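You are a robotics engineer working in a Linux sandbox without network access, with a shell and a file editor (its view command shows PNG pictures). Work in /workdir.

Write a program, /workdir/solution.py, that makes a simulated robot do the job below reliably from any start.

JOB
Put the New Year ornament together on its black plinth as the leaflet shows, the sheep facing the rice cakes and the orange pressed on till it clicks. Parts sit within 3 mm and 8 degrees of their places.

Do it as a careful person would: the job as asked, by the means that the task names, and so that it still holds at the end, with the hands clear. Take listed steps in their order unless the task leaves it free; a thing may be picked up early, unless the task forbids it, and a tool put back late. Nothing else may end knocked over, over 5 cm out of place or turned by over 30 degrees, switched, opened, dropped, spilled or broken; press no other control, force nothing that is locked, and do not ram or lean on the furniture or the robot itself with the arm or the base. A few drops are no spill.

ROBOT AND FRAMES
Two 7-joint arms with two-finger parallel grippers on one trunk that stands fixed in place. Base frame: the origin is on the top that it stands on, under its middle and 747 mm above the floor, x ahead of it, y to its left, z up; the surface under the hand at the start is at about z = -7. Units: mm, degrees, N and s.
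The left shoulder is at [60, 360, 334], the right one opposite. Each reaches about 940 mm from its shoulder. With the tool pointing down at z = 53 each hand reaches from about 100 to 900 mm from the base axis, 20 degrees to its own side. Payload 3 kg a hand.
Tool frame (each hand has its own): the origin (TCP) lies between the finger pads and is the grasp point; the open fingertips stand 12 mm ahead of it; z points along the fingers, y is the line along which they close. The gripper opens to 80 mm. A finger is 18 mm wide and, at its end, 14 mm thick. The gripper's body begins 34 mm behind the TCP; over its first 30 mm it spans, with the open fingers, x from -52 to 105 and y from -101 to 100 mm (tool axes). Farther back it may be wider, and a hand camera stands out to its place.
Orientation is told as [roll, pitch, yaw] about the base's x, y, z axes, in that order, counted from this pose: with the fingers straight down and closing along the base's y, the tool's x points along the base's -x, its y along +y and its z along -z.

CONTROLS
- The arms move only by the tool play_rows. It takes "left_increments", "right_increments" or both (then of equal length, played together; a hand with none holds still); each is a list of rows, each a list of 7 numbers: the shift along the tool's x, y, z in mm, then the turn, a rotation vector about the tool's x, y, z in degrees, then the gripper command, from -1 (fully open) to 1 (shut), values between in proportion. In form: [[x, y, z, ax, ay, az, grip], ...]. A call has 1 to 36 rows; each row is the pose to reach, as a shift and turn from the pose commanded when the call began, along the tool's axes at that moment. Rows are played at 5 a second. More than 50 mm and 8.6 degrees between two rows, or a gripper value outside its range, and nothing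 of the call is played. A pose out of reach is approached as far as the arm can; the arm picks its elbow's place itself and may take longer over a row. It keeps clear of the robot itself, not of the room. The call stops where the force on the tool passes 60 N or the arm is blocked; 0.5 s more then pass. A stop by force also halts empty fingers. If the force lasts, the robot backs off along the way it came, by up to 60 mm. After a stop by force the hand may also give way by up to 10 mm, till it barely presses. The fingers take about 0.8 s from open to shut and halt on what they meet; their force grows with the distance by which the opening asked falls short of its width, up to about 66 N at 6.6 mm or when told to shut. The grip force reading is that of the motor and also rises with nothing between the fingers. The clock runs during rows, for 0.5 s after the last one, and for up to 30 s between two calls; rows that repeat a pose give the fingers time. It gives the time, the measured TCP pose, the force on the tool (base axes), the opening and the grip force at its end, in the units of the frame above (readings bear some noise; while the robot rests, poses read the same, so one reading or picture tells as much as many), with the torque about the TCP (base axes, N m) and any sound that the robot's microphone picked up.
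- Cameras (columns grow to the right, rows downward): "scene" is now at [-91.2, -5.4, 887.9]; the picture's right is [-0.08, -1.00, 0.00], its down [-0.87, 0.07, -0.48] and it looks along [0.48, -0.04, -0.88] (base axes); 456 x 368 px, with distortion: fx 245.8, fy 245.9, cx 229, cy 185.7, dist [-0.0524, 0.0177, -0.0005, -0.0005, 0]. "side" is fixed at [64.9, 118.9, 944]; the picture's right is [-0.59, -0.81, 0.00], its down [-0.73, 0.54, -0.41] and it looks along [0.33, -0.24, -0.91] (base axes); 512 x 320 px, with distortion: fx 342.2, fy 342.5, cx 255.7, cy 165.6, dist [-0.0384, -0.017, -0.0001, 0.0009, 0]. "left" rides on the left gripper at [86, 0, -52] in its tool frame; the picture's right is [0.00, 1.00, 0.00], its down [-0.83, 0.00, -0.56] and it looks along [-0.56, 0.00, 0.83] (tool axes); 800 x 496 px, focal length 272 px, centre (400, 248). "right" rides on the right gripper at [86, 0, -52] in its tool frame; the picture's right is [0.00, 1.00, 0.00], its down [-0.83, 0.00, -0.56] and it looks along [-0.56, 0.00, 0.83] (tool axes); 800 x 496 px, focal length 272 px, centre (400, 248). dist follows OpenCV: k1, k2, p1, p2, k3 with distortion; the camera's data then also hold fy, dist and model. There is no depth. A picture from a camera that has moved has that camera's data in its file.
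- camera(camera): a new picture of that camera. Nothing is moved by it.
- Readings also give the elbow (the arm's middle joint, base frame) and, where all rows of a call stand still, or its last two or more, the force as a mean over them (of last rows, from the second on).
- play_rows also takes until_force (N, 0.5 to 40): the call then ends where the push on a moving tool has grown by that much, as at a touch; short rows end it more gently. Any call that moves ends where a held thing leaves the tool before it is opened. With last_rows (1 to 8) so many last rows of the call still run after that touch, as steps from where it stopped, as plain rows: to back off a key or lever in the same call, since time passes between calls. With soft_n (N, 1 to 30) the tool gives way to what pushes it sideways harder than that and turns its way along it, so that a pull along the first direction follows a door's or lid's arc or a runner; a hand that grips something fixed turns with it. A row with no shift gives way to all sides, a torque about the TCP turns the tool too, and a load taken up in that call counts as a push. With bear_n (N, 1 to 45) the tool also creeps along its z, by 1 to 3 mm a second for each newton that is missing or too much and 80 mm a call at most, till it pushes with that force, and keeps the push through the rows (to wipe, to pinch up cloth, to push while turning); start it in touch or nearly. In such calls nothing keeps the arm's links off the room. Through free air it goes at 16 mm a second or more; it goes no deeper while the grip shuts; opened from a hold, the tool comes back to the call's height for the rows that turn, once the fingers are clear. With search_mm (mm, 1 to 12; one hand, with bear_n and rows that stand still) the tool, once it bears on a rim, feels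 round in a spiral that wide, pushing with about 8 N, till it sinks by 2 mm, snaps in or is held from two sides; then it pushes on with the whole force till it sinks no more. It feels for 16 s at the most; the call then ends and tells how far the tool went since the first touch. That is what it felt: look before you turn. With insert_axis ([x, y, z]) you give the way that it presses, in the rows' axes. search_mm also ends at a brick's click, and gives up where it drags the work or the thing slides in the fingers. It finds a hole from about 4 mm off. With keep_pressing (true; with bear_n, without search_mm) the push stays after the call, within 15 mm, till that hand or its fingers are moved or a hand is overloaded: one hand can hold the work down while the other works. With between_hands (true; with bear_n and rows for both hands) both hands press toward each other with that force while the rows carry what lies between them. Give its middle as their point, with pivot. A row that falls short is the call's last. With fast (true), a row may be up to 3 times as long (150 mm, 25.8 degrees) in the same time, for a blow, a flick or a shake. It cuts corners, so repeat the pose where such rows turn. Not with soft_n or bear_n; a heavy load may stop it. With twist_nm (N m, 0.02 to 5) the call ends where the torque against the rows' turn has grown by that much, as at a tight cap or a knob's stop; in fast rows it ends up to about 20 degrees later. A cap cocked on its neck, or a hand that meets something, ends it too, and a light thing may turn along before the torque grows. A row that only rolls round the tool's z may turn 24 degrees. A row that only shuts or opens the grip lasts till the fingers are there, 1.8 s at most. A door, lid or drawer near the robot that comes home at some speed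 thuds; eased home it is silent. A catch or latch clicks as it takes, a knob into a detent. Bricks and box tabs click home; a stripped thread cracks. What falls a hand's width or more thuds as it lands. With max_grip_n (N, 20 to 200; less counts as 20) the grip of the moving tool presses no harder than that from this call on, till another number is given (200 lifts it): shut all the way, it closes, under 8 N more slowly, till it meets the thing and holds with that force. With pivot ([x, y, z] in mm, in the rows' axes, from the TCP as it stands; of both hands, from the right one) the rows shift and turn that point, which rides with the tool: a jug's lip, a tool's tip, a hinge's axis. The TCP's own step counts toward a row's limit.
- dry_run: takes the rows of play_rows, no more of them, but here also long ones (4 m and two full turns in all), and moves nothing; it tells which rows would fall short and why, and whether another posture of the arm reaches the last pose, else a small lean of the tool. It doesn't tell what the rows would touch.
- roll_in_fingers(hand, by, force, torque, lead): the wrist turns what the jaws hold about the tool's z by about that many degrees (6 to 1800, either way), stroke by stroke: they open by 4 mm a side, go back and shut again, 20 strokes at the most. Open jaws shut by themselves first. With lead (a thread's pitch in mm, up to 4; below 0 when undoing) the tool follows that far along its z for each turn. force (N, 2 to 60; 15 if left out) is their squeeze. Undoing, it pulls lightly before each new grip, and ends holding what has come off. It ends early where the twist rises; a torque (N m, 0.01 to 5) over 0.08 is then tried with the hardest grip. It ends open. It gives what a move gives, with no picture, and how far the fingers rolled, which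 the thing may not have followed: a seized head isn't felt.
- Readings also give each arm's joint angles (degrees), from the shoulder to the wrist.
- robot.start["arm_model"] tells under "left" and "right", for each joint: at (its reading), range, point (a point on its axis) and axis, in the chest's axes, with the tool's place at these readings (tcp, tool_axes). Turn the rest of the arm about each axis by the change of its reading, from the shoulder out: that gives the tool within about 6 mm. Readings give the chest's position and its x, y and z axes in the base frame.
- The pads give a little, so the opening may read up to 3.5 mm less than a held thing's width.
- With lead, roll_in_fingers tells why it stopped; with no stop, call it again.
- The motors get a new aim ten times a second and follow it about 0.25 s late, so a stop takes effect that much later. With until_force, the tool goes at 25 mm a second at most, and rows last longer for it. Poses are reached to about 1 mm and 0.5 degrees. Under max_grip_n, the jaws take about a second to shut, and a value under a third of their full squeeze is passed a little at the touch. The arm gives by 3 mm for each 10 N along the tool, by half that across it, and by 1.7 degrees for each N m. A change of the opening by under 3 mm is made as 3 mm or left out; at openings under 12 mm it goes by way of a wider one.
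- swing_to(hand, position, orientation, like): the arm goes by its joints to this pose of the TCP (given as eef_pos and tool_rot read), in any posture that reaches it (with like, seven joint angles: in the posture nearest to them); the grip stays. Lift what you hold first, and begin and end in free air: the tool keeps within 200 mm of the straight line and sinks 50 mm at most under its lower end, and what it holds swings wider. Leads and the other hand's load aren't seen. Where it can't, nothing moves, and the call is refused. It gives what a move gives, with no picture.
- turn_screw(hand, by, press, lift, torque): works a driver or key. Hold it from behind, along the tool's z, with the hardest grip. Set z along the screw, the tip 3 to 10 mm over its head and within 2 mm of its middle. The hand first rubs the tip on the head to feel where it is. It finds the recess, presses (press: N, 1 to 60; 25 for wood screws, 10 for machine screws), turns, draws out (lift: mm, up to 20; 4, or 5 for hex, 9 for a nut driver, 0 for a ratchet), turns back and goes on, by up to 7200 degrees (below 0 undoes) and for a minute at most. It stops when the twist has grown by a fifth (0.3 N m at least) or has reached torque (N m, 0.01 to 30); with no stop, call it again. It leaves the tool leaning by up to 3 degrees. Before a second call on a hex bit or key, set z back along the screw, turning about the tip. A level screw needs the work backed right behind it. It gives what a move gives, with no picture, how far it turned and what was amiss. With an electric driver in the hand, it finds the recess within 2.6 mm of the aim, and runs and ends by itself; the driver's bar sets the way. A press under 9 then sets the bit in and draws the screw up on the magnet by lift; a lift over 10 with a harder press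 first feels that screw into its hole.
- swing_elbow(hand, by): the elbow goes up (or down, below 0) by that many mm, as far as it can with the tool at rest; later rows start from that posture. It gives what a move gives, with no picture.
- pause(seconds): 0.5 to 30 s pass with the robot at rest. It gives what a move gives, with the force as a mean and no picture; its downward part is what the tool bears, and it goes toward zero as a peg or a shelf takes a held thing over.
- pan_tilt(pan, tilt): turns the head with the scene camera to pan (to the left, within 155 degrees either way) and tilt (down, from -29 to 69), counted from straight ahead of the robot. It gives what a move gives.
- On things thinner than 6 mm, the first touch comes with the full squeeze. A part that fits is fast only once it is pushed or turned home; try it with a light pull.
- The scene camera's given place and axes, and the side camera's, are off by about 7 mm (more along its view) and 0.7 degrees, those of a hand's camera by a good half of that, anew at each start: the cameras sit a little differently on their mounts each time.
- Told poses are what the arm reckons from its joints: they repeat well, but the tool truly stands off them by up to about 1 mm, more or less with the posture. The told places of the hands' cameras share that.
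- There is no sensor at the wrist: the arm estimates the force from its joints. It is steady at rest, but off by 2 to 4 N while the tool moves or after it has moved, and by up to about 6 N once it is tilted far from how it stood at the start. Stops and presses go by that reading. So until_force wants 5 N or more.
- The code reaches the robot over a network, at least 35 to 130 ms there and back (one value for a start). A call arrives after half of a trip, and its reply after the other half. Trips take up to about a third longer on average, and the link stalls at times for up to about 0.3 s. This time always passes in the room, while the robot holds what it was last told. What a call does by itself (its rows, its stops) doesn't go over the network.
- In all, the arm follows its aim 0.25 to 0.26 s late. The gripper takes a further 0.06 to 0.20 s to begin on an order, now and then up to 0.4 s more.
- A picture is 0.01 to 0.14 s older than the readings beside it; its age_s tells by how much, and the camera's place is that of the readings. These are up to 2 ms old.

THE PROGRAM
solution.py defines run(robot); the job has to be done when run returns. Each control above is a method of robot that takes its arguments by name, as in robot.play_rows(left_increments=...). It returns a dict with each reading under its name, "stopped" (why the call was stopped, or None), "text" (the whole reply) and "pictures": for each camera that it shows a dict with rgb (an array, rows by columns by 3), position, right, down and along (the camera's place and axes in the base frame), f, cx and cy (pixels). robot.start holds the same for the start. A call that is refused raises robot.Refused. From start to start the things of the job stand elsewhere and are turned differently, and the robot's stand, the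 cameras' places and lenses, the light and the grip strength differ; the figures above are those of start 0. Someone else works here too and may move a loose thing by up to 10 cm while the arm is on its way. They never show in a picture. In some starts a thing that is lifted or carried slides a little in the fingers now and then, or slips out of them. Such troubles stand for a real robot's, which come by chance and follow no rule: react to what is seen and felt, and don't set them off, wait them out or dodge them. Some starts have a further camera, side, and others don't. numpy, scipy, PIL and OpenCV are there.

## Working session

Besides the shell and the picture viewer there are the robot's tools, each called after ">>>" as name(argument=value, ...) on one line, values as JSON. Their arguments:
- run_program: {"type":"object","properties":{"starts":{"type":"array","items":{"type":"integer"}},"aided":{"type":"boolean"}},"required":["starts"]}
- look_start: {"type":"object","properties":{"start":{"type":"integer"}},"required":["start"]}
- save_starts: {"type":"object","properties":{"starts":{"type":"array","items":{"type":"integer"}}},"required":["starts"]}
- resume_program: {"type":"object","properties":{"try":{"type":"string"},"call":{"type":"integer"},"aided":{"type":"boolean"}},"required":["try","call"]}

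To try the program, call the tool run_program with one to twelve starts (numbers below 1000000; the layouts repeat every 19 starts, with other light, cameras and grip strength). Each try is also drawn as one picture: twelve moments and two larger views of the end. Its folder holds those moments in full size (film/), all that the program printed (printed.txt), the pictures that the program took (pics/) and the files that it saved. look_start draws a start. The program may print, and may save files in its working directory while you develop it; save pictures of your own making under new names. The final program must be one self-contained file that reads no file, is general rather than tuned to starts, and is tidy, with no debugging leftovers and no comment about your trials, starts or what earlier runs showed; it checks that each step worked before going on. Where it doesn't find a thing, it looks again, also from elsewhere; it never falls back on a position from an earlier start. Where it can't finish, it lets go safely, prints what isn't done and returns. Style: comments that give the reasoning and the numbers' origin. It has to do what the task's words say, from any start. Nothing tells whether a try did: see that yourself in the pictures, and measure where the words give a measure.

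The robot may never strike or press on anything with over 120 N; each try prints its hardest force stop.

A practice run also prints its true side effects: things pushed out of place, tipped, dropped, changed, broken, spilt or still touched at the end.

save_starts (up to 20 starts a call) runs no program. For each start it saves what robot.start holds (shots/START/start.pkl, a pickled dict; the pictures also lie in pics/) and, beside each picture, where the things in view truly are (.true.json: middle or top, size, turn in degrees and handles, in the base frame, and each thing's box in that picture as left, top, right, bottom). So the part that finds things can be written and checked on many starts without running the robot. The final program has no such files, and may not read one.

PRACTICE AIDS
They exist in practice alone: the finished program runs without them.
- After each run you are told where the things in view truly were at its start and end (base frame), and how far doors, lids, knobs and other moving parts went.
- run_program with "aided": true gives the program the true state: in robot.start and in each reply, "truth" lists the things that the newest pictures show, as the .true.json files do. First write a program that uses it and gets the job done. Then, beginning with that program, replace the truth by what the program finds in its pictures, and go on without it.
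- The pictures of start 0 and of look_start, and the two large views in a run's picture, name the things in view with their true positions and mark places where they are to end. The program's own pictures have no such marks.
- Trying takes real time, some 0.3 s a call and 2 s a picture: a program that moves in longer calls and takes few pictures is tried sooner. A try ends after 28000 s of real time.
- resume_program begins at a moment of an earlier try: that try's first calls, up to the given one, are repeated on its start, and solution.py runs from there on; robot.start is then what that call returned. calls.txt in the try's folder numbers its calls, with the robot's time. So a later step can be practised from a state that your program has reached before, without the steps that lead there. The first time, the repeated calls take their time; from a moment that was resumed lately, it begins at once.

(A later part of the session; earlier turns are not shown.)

```bash
cd /workdir; cat src/10_geometry.py src/20_kit.py
```

```text
import collections
import functools
import heapq
import itertools
import re

import cv2
import numpy as np
from scipy.spatial import ConvexHull, cKDTree
from scipy.spatial.transform import Rotation


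# ---------------------------------------------------------------- geometry
# A pose is a 4 x 4 matrix; lengths are in mm and angles in degrees.

def frame(shift=(0, 0, 0), turn=(0, 0, 0)):
    """The pose with this origin and this rotation vector."""
    pose = np.eye(4)
    pose[:3, :3] = Rotation.from_rotvec(turn, degrees=True).as_matrix()
    pose[:3, 3] = shift
    return pose


def spin(angle):
    return frame(turn=(0, 0, angle))


def raised(pose, height):
    return frame((0, 0, height)) @ pose


def backed(pose, way):
    """A tool's pose drawn back along its fingers."""
    return pose @ frame((0, 0, -way))


def carry(pose, points):
    return np.asarray(points, float) @ pose[:3, :3].T + pose[:3, 3]


def turn_of(pose):
    return Rotation.from_matrix(pose[:3, :3]).as_rotvec(degrees=True)


def heading(pose):
    return np.degrees(np.arctan2(pose[1, 0], pose[0, 0]))


def angle_between(a, b):
    return np.degrees(np.arctan2(np.linalg.norm(np.cross(a, b)), np.dot(a, b)))


def turn_between(a, b):
    """The shortest rotation vector that takes direction a to direction b."""
    axis = np.cross(a, b)
    return axis / max(norm(axis), 1e-9) * angle_between(a, b)


def apart(a, b):
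    """How many mm and how many degrees lie between two poses."""
    return norm(a[:3, 3] - b[:3, 3]), norm(turn_of(inv(a) @ b))


def wrap(angle):
    return (angle + 180) % 360 - 180


inv, norm = np.linalg.inv, np.linalg.norm
UP = np.array([0., 0., 1.])
DOWN = np.diag([-1., 1., -1., 1.])  # the tool's axes at roll = pitch = yaw = 0


def box(x, y, z):
    """Corners of a box; each side is a (from, to) pair, or one number for that much either way."""
    return np.array(list(itertools.product(*[(-a, a) if np.isscalar(a) else a for a in (x, y, z)])), float)


def lathe(profile, at=(0, 0), sides=24):
    """Points of the solid that a list of (radius, height) sweeps round an upright axis."""
    a = np.arange(sides) * 2 * np.pi / sides
    return np.vstack([np.c_[at[0] + r * np.cos(a), at[1] + r * np.sin(a), np.full(sides, z)] for r, z in profile])


def lump(centre, radii, power):
    """Points of a rounded box: a ball at power 1, boxier towards 0."""
    ball = lathe([(np.cos(a), np.sin(a)) for a in np.radians([-75, -45, -15, 15, 45, 75])], sides=12)
    ball = carry(spin(15), ball)
    return centre + radii * np.sign(ball) * np.abs(ball) ** power


def walls(at, inner, thick, z):
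    """The four walls round a rectangular opening with these half sizes."""
    (a, b), shift = inner, (*at, 0)
    return [p + shift for s in (-1, 1) for p in (box(a + thick, (s * b, s * (b + thick)), z),
                                                 box((s * a, s * (a + thick)), b, z))]


def ring(at, inner, outer, z, sides=24):
    points = lathe([(r, h) for r in (inner, outer) for h in z], at, sides).reshape(4, sides, 3)
    return [points[:, [k - 1, k]].reshape(-1, 3) for k in range(sides)]


# The range of each paint in three measures that light and camera change little: the logarithms of
# red / green, of green / blue, and of the brightness against the picture's white.
PAINTS = {'any': ((-9, 0.15, 9), (-9, 0.25, 9), (-9, -0.5, 9)),  # least, typical, most; typical is a table top
          'red': ((0.55, 1.0, 9), (-9, 0.15, 0.55), (-9, -0.7, 9)),
          'orange': ((0.33, 0.5, 0.85), (0.48, 0.9, 9), (-1.0, -0.2, 9)),
          'gold': ((0.03, 0.2, 0.33), (0.45, 0.7, 9), (-0.9, -0.25, 9)),
          'green': ((-9, -0.2, -0.09), (0.3, 0.7, 9), (-9, -0.7, 9)),
          'pine': ((-9, -0.15, -0.05), (0.1, 0.35, 9), (-9, -0.95, -0.3)),
          'cream': ((-0.12, 0.02, 0.15), (0.12, 0.25, 0.45), (-0.25, 0.15, 9)),
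          'white': ((-0.15, 0, 0.1), (-0.15, 0.04, 0.17), (-0.05, 0.15, 9)),
          'paper': ((-0.15, 0, 0.1), (-0.15, 0.04, 0.14), (-0.6, 0, 9)),
          'black': ((-0.05, 0.1, 0.22), (-0.1, 0.08, 0.3), (-9, -1.15, -0.75)),
          'dark': ((-9, 0.1, 9), (-9, 0.2, 9), (-9, -1.2, -0.6)),
          'wood': ((0.04, 0.15, 0.3), (0.13, 0.3, 0.65), (-1.2, -0.3, 0.35)),
          'grey': ((0, 0.08, 0.16), (0.08, 0.18, 0.32), (-1.1, -0.4, 0.1))}


class Shape:
    """A solid made of painted convex pieces; it serves both for seeing and for keeping clear."""

    def __init__(self, pieces, scale=1.0):
        self.paints = np.array([list(PAINTS).index(paint) for paint, _ in pieces])
        self.pieces = [np.asarray(points, float) * scale for _, points in pieces]
        planes, edges, triangles = [], [], []
        for k, points in enumerate(self.pieces):
            hull = ConvexHull(points)
            faces = hull.equations
            planes.append(faces[np.unique(faces.round(4), axis=0, return_index=True)[1]])
            triangles.append(points[hull.simplices])
            for corner in range(3):
                other = hull.neighbors[:, corner]
                real = (other > np.arange(len(faces))) & ((faces[:, :3] * faces[other, :3]).sum(1) < 1 - 1e-6)
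                ends = points[np.delete(hull.simplices[real], corner, 1)].reshape(-1, 6)
                edges.append(np.c_[ends, faces[real], faces[other[real]], np.full(len(ends), k)])
        self.first = np.cumsum([0] + [len(p) for p in planes[:-1]])
        self.planes = np.vstack(planes).astype(np.float32)
        self.edges = np.vstack(edges)  # two ends, the two planes that meet there, the piece
        self.triangles = np.vstack(triangles)
        self.corners = np.unique(self.triangles.reshape(-1, 3), axis=0)
        self.middle = (self.corners.min(0) + self.corners.max(0)) / 2
        self.radius = norm(self.corners - self.middle, axis=1).max()

    def distance(self, points):
        """Signed distance of points from the solid (a little too small off its corners)."""
        heights = points.astype(np.float32) @ self.planes[:, :3].T + self.planes[:, 3]
        return np.maximum.reduceat(heights, self.first, axis=1).min(1)

    def cast(self, origin, rays):
        """For each ray, how many of its lengths away it meets the solid (or inf), the piece and the face."""
        slope = rays.astype(np.float32) @ self.planes[:, :3].T
        slope[slope == 0] = 1e-9
        reach = -(self.planes[:, :3] @ origin.astype(np.float32) + self.planes[:, 3]) / slope
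        inward = np.where(slope < 0, reach, 0)
        enter = np.maximum.reduceat(inward, self.first, axis=1)
        leave = np.minimum.reduceat(np.where(slope > 0, reach, np.inf), self.first, axis=1)
        enter[(enter >= leave) | (enter <= 0)] = np.inf
        nearest = enter.min(1)
        return nearest, enter.argmin(1), (inward == nearest[:, None]).argmax(1)

    def cloud(self):
        """Points all over the surface, the closer together the smaller the thing."""
        points, spacing = [], np.clip(self.radius / 30, 1.2, 12)
        for a, b, c in self.triangles:
            n = int(max(norm(a - b), norm(b - c), norm(c - a)) / spacing * 1.5) + 1
            i, j = np.triu_indices(n + 1)
            points.append(a + np.outer(i / n, b - a) + np.outer(1 - j / n, c - a))
        points = np.vstack(points)
        return points[np.unique(np.round(points / spacing), axis=0, return_index=True)[1]]


# ---------------------------------------------------------------- the kit
# Sizes are those of the kit at full size, measured in pictures from many sides; all its parts share one
# scale, which is measured at each start. A model stands on z = 0 with its front to -y, as in the leaflet.

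def cane(x, y, height):
    """A bamboo cane and its slanted cut, which faces the front."""
    stem, cut = lathe([(5.2, 30), (5.2, height)], (x, y), 12), lathe([(4.2, height - 1), (4.2, height + 0.1)], (x, y), 12)
    for points in stem[12:], cut:
        points[:, 2] += 1.28 * (points[:, 1] - y)
    return [('green', stem), ('cream', cut)]


def cake(radius, height):
    profile = [(radius - 4, 0), (radius, 5), (radius, height - 8), (radius - 3.5, height - 2.6), (radius * 0.44, height)]
    return [('white', lathe(profile, sides=32)), ('dark', lathe([(4.2, -0.05), (4.2, height + 0.05)], sides=16))]


def board(half, height):
    """A board 6 mm thick, chamfered at its foot."""
    return np.vstack([box(half, 3, (1.8, height)), box(half - 1.8, 1.2, (0, 1.8))])


def disc(profile, at):
    """A lathed piece whose axis runs from front to back."""
    return lathe(profile, sides=16)[:, [0, 2, 1]] + at


def painted(paint, pieces):
    return [(paint, piece) for piece in pieces]


SLAB, STAND, PEG = 20, 52, 104  # heights of the plinth's top, of its offering stand and of the peg
FLOOR = 6  # and of a tray's floor
MODELS = {
    'plinth': [('black', box(108.7, 64, (0, SLAB))),
               *painted('red', walls((0, 54), (50.3, 3.3), 4.15, (SLAB, 31.8))),
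               *painted('red', ring((-83, 26), 16.25, 19.75, (SLAB, 29)) + ring((83, 26), 16.25, 19.75, (SLAB, 29))),
               *painted('red', walls((-78, -40), (14.2, 3.3), 4.15, (SLAB, 31.8))),
               *painted('red', walls((78, -40), (16.3, 11.3), 3.15, (SLAB, 26.8))),
               *[(paint, box(half, (-12 - half, -12 + half), z)) for paint, half, z in (
                   ('wood', 24, (SLAB, 48.4)), ('wood', 39.2, (48.4, STAND - 0.1)), ('red', 35.85, (50, STAND)),
                   ('white', 31.1, (50, STAND + 0.1)))],
               ('wood', lathe([(3.95, STAND), (3.95, PEG - 1.5), (2.9, PEG)], (0, -12), 16))],
    'screen': [('black', board(50, 115)), ('gold', box(47.2, 3.05, (3, 112))),
               ('red', disc([(16.2, -3.1), (16.2, 3.1)], (0, 0, 90.5)))],
    'bamboo': [('wood', lathe([(16, 0), (16, 34)])), ('pine', lathe([(15.2, 34), (15.6, 36), (9, 41)])),
               *[('dark', lathe([(16.2, z - 0.6), (16.2, z + 0.6)])) for z in (14.5, 26.5)],
               *cane(0, 6, 73.8), *cane(-5.2, -3, 59.9), *cane(5.2, -3, 59.9)],
    'large cake': cake(28, 23),
    'small cake': cake(22, 19),
    'orange': [('orange', lathe([(10, 0), (15, 6), (15, 16.2), (7.7, 24)])),
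               ('pine', lathe([(3, 23), (3, 24.1)], sides=12))],
    'sign': [('wood', board(14, 64))],
    'sheep': [('black', box(15.7, 10.7, (0, 8))), ('white', lump((1.2, 0, 20.7), (16.7, 11.3, 11.1), 0.49)),
              ('wood', lump((-16.4, 0, 31.8), (8.2, 7.2, 7.9), 0.6)), ('red', lump((1.3, 0, 25.1), (3.7, 10.6, 6.9), 0.13)),
              *[('gold', disc([(4.2, -1.5), (5.2, 0), (4.2, 1.5)], (-12, y, 35.2))) for y in (-8.5, 8.5)]],
    'tray': painted('grey', [box(86, 96, (0, FLOOR)), *walls((0, 0), (86, 96), 4, (0, 11))]),
    # The leaflet is an A3 sheet on an easel, of the same size with any kit.
    'leaflet': [('paper', np.array([[x, y, z] for x in (-210, 210) for y, z in ((-96, 5), (-94, 5), (52, 263), (54, 263))]))],
    'easel': [('paper', np.array([[x, y, z] for x in (-210, 210) for y, z in ((-98, 0), (-98, 7), (50, 266), (56, 266), (96, 0))]))]}
RACKS = {'screen': (20, 65, FLOOR), 'sign': (40, 50, FLOOR)}  # where on their trays these two stand
RACK_DEPTH = 18
for part, half in ('screen', 51), ('sign', 15):
    MODELS[part + ' tray'] = MODELS['tray'] + painted('grey', walls(RACKS[part][:2], (half, 3.8), 4.3, (FLOOR, FLOOR + RACK_DEPTH)))

# The ways that a loose part can lie, as rotation vectors; the first is upright.
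ON_SIDE = [(0, 90, 0), (0, -90, 0), (90, 0, 0), (-90, 0, 0)]
RESTS = {'screen': [(0, 0, 0), (90, 0, 0)], 'sign': [(0, 0, 0), (90, 0, 0)],
         'large cake': [(0, tilt, 0) for tilt in (0, 90, 180)], 'small cake': [(0, tilt, 0) for tilt in (0, 90, 180)],
         'orange': [(0, tilt, 0) for tilt in (0, 50, 90, 137, 180)],  # the flats of its profile
         'bamboo': [(0, 0, 0), *ON_SIDE],
         'sheep': [(0, 0, 0), *ON_SIDE, (0, 165, 0)]}
ROUND = ('large cake', 'small cake', 'orange')

# The leaflet's steps: the part, its seat on the plinth, and how far over the seat its socket or the peg begins.
Step = collections.namedtuple('Step', 'name seat depth')
STEPS = [Step('screen', (0, 54, SLAB), 12), Step('bamboo', (-83, 26, SLAB), 9), Step('bamboo', (83, 26, SLAB), 9),
         Step('large cake', (0, -12, STAND), PEG - STAND), Step('small cake', (0, -12, 75), PEG - 75),
         Step('orange', (0, -12, 94), PEG - 94), Step('sign', (-78, -40, SLAB), 12), Step('sheep', (78, -40, SLAB), 7)]

# Where a part may be pinched: a point between the pads, the yaws of the hand (0 closes from front to back),
# and a cost for a hold that is less sure. The pads always meet a part squarely, or they would squeeze it out.
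PINCHES = {'screen': [((0, 0, 100), (0, 180), 0)],
           'sign': [((0, 0, 53), (0, 180), 0), ((0, 0, 53), (90, 270), 0.5)],
           'bamboo': [((0, 0, 52), range(0, 360, 60), 0), ((0, 0, 52), range(30, 360, 60), 0.3),
                      ((0, 0, 24), range(0, 360, 15), 0.1)],
           'large cake': [((0, 0, 11), [0], 0)], 'small cake': [((0, 0, 9), [0], 0)], 'orange': [((0, 0, 12), [0], 0)],
           'sheep': [((2, 0, 23), (0, 180), 0), ((0, 0, 27), (90, 270), 0.5)]}
```

```bash
cd /workdir; kill -- -$(cat /tmp/bash_jobs.1000/9f48ca70c83b/pid); cat src/30_arm.py
```

```text
# ---------------------------------------------------------------- the arms

SIDE = {'left': 1, 'right': -1}
OPEN = 80.0
SPARE, RELEASE = 14.0, 10.0  # the jaws are this much wider than a part as they come, and as they go
ROW_MM, ROW_DEGREES = 40.0, 8.0  # a little under the limits of play_rows

# The hand in the tool frame, from the robot's description and from pictures taken by the other hand.
HAND = Shape([
    ('white', np.vstack([box(19, 100, (-34, -35)), box(23, 104, (-45, -46)), box(32, 104, (-95, -128))])),
    ('black', box((-53, -25), 17, (-84, -43))),  # the small box opposite the camera
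    ('black', np.array([[x, y, z] for x, z in ((73, -62), (96, -46), (116, -70), (95, -88), (30, -102), (30, -86))
                        for y in (-15, 15)])),  # the camera on its stalk
    ('white', lathe([(46, -105), (46, -200)], sides=12)),  # the last link
    ('white', box(28, (0, 92), (-160, -112)))])  # and the buttons on it
CAMERA, SIGHT = np.array([86., 0, -52]), np.array([-0.56, 0, 0.83])  # where its camera sits and looks
# One finger, with its pad's face at y = 0.
FINGER = Shape([('black', box(9, (0, 14), (-7, 12))),
                ('white', np.vstack([box(9.5, (5, 14.5), (-6, -7)), box(11, (4, 26.5), (-22, -35))]))])
# The arms' bases with their plates, and the head's pole, as seen in the pictures.
TRUNK = Shape([('white', lathe([(92, 0), (75, 420)], (60, y), 12)) for y in (360, -360)]
              + [('dark', box((-60, 162), (y - 97, y + 97), (-5, 8))) for y in (360, -360)]
              + [('dark', lathe([(60, 0), (40, 600)], (-20, 0), 12))])

# The left arm while it waits, turned out to its side: shoulder and upper arm, as far as the robot's guard keeps off them.
WAITING = Shape([('white', lathe([(85, -160), (85, 160)], sides=12)[:, [2, 0, 1]] + (60, 360, 334)),
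                 ('white', np.vstack([lathe([(85, 334)], (60, 360), 12), lathe([(125, 620), (100, 730)], (60, 240), 12)]))])


def finger_frames(gap):
    return [spin(a) @ frame((0, gap / 2, 0)) for a in (0, 180)]


def fingertips(pose, gap):
    """The height of the fingers' lowest corner."""
    return min(carry(pose @ finger, FINGER.corners)[:, 2].min() for finger in finger_frames(gap))


def tool_pose(position, yaw=0.0, lean=(0, 0, 0)):
    """The tool pointing down, turned by yaw and then leant by a level rotation vector."""
    return frame(position, lean) @ spin(yaw) @ DOWN


def unfold(pose):
    """The inverse of tool_pose, as one vector: position, yaw, lean."""
    lean = turn_between(-UP, pose[:3, 2])
    return np.r_[pose[:3, 3], heading(frame(turn=-lean) @ pose @ DOWN), lean]


def line(start, goal, extra_turn=0, step=ROW_MM, bow=0.0):
    """Poses from start to goal, a row apart. Lean and yaw change apart, so the hand never leans more
    than at one of the ends; extra_turn (+-360) takes the yaw the long way round, and bow bends the
    middle of the way forward."""
    a = unfold(start)
    change = unfold(goal) - a
    change[3] = wrap(change[3]) + extra_turn
    rows = int(max((norm(change[:3]) + 3 * bow) / step, (abs(change[3]) + norm(change[4:])) / ROW_DEGREES)) + 1
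    shares = np.arange(1, rows + 1) / rows
    steps = a + np.outer(shares, change)
    steps[:, 0] += bow * np.sin(np.pi * shares)
    poses = np.tile(np.eye(4), (rows, 1, 1))
    turns = Rotation.from_rotvec(steps[:, 4:], degrees=True) * Rotation.from_euler('z', steps[:, 3], degrees=True)
    poses[:, :3, :3], poses[:, :3, 3] = turns.as_matrix() @ DOWN[:3, :3], steps[:, :3]
    return list(poses)


class Kinematics:
    """One arm's joints, from robot.start['arm_model']."""

    def __init__(self, start, side):
        model, chest = start['arm_model'][side], np.eye(4)
        chest[:3, :3], chest[:3, 3] = np.transpose(start['chest axes']), start['chest position']
        self.rest, self.limits = np.array(model['at']), np.array(model['range']).T
        self.points = carry(chest, model['point'])
        self.axes = np.array(model['axis']) @ chest[:3, :3].T
        self.axes /= norm(self.axes, axis=1)[:, None]
        self.cross = np.cross(np.eye(3), self.axes[:, None])
        tool = frame(model['tcp'])
        tool[:3, :3] = Rotation.from_matrix(np.transpose(model['tool_axes'])).as_matrix()
        self.tool = chest @ tool

    def forward(self, joints):
        """The tool's pose, and a point on each joint's axis and its direction."""
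        a = np.radians(joints - self.rest)[:, None, None]
        moves = np.tile(np.eye(4), (7, 1, 1))
        moves[:, :3, :3] += np.sin(a) * self.cross + (1 - np.cos(a)) * self.cross @ self.cross
        moves[:, :3, 3] = self.points - np.einsum('kij,kj->ki', moves[:, :3, :3], self.points)
        for k in range(1, 7):
            moves[k] = moves[k - 1] @ moves[k]
        points = np.einsum('kij,kj->ki', moves[:, :3, :3], self.points) + moves[:, :3, 3]
        return moves[6] @ self.tool, points, np.einsum('kij,kj->ki', moves[:, :3, :3], self.axes)

    def follow(self, joints, poses, margin=3.0):
        """The joint angles along a path, or None where they near a limit or the wrist would flip.
        Like the robot's own controller it takes the smallest joint step each time."""
        track, joints = [], np.array(joints, float)
        low = np.minimum(self.limits[0] + margin, joints - 0.5)
        high = np.maximum(self.limits[1] - margin, joints + 0.5)
        for goal in poses:
            before = joints.copy()
            for _ in range(3):
                pose, points, axes = self.forward(joints)
                miss = goal[:3, :3] @ pose[:3, :3].T
                error = np.r_[(goal[:3, 3] - pose[:3, 3]) / 1000, (miss - miss.T)[[2, 0, 1], [1, 2, 0]] / 2]
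                if norm(error) < 1e-3:
                    break
                jacobian = np.vstack([np.cross(axes, pose[:3, 3] - points).T / 1000, axes.T])
                joints = joints + np.degrees(jacobian.T @ np.linalg.solve(jacobian @ jacobian.T + 1e-6 * np.eye(6), error))
            if np.abs(joints - before).max() > 24 or (joints < low).any() or (joints > high).any():
                return None
            track.append(joints)
        return track

    def balls(self, joints):
        """Centres and radii of balls that cover the links from the elbow to the wrist."""
        tool, points, axes = self.forward(joints)
        elbow, wrist, across = points[3], points[5], axes[5]
        along = axes[4] * np.sign(axes[4] @ (wrist - elbow))
        motor = points[6] - 115 * tool[:3, 2]
        centres = [elbow, wrist - 300 * along, wrist - 210 * along, wrist, motor]
        centres += [wrist - back * along + side * across for back in (0, 70, 140) for side in (-78, 78)]
        return np.array(centres), np.array([115, 70, 70, 62, 62, 55, 55, 42, 42, 42, 42])


class Room:
    """What the arm has to keep clear of: the table's plane and points on everything else."""

    def __init__(self, table, clouds):
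        self.table, self.points = table, np.vstack([TRUNK.cloud, *clouds])
        self.tree, self.things = cKDTree(self.points), cKDTree(self.points[len(TRUNK.cloud):])

    def hand_clearance(self, pose, gap, floor=-np.inf):
        """Distances of the hand's body and of its fingers from the room; for the fingers, from what is over that floor."""
        points = self.points[self.tree.query_ball_point(carry(pose, (0, 0, -80)), 175)]
        local = carry(inv(pose), points)
        near = local[(np.abs(local - (30, 0, -95)) < (115, 135, 135)).all(1)]
        body = HAND.distance(near).min(initial=carry(pose, HAND.corners)[:, 2].min() - self.table)
        near = local[(np.abs(local - (0, 0, -10)) < (30, 85, 45)).all(1) & (points[:, 2] > floor + 2)]
        fingers = min(FINGER.distance(carry(inv(finger), near)).min(initial=np.inf) for finger in finger_frames(gap))
        return body, min(fingers, fingertips(pose, gap) - self.table) if floor < self.table - 9 else fingers

    def part_clearance(self, pose, shape):
        near = self.points[self.tree.query_ball_point(carry(pose, shape.middle), shape.radius + 25)]
        return shape.distance(carry(inv(pose), near)).min(initial=carry(pose, shape.corners)[:, 2].min() - self.table)

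    def arm_clearance(self, arm, joints, tool):
        """Distance of an arm's links from the room, and of its hand too from the other arm.
        The balls are roomy and the robot guards itself, so they may reach 30 mm into the robot."""
        centres, radii = arm.model.balls(joints)
        things = np.minimum(self.things.query(centres, distance_upper_bound=200)[0], centres[:, 2] - self.table)
        mirror = (1, -SIDE[arm.side], 1)
        robot = np.minimum(TRUNK.distance(centres), WAITING.distance(centres * mirror)) + 30
        return min((np.minimum(things, robot) - radii).min(), WAITING.distance(carry(tool, HAND.cloud[::23]) * mirror).min())


class Trouble(Exception):
    """A step didn't go as meant; it is tried again from how things are then."""


class Arm:
    """One arm and its hand: where they are, and the calls that move them."""

    def __init__(self, robot, side):
        self.robot, self.side, self.model = robot, side, Kinematics(robot.start, side)
        self.shoulder = self.model.points[1]
        self.opening = OPEN
        self.held = None  # a Thing, with its pose in the tool's frame as last seen
        self.taken = None  # and that pose as the fingers took it, or as it lay after a slide
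        self.width = 0.0  # the gap at which they took it
        self.clicked = False
        self.mount_error = np.eye(4)  # how its camera truly sits, counted from its told pose
        self.note(robot.start)

    def note(self, reply):
        self.reply = reply
        self.pose = frame(reply[self.side + '_eef_pos'])
        self.pose[:3, :3] = Rotation.from_euler('xyz', reply[self.side + '_tool_rot'], degrees=True).as_matrix()
        self.pose = self.pose @ DOWN
        self.joints = np.array(reply[self.side + '_joint angles'])
        self.gap = reply[self.side + '_finger_gap']
        self.clicked |= bool(re.search('heard:.*(snap|click)', reply.get('text') or ''))
        if self.held and (self.gap < 0.45 * self.width or 'left the tool' in (reply['stopped'] or '')):
            name, self.held = self.held.name, None
            self.grip(self.width + RELEASE)  # or they would shut on the peg, and lift the plinth by it
            raise Trouble(f'the {name} slipped out of the fingers')

    def rows(self, poses):
        """Rows count from the measured pose, so that each call makes up for what the last fell short.
        Their rotation vectors keep growing past half a turn, so that the way round stays the same."""
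        rows, turn = [], np.zeros(3)
        for step in inv(self.pose) @ np.array(poses):
            short = turn_of(step)
            turn = min((short, short - 360 * short / max(norm(short), 1e-9)), key=lambda option: norm(option - turn))
            rows.append([*step[:3, 3].tolist(), *turn.tolist(), 1 - 2 * self.opening / OPEN])
        return {self.side + '_increments': rows}

    def gets_along(self, legs):
        """The robot's own word on whether the arm can follow a path without meeting itself."""
        stride = sum(map(len, legs)) // (36 - len(legs)) + 1
        poses = [pose for leg in legs for pose in leg[::-stride][::-1]]
        return not poses or 'would fall short' not in self.robot.dry_run(**self.rows(poses))['text']

    def play(self, poses, **options):
        """One call; returns why it stopped early, or None."""
        self.note(self.robot.play_rows(**self.rows(poses), **options))
        return self.reply['stopped']

    def travel(self, *legs):
        """Go through free air, halting after each leg so that no corner is cut."""
        for leg in legs:
            for k in range(0, len(leg), 20):  # 20 rows turn by less than half a turn
                stopped = self.play(leg[k:k + 20])
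                way, turn = apart(self.pose, leg[k:k + 20][-1])
                if stopped or way > 8 or turn > 4:
                    raise Trouble(f'the {self.side} arm did not get through ({stopped or "out of reach"})')

    def move(self, goal, step=ROW_MM):
        self.travel(line(self.pose, goal, step=step))

    def place(self, goal):
        """A move ends up to 1 mm off, and the sockets have half that for play; so make up for it."""
        for _ in range(3):
            self.move(goal, 10)
            if apart(self.pose, goal)[0] < 0.3:
                break

    def feel(self, goal, force=8.0, step=2.0):
        """Go straight to the goal, or till the hand meets something; returns how far it fell short.
        A stop comes 0.25 s late, which at 2 mm a row adds some 8 N."""
        self.play(line(self.pose, goal, step=max(step, apart(self.pose, goal)[0] / 35))[:36], until_force=force)
        return apart(self.pose, goal)[0]

    def search(self, width):
        """Bear down and feel round for the opening."""
        self.play([self.pose] * 2, bear_n=10, search_mm=width, insert_axis=(-self.pose[2, :3]).tolist())

    def grip(self, opening):
        self.opening = min(opening, OPEN)
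        self.play([self.pose] * 2)

    def look(self):
        return View(self.robot.camera(camera=self.side)['pictures'][self.side], self)

    def posture(self, bearing, yaw=0.0, elbow=0.0):
        """Joints that hold the hand about 400 mm up, well over the leaflet, pointing down with this yaw
        and at this bearing from the shoulder."""
        mirror = -SIDE[self.side]
        return np.array([mirror * (bearing - elbow * 0.8), -30, mirror * elbow, 137, 0, 73, mirror * (bearing - yaw)], float)

    def swing(self, joints):
        pose = self.model.forward(joints)[0]
        angles = Rotation.from_matrix((pose @ DOWN)[:3, :3]).as_euler('xyz', degrees=True)
        self.note(self.robot.swing_to(hand=self.side, position=pose[:3, 3].tolist(), orientation=angles.tolist(),
                                      like=joints.tolist()))
```

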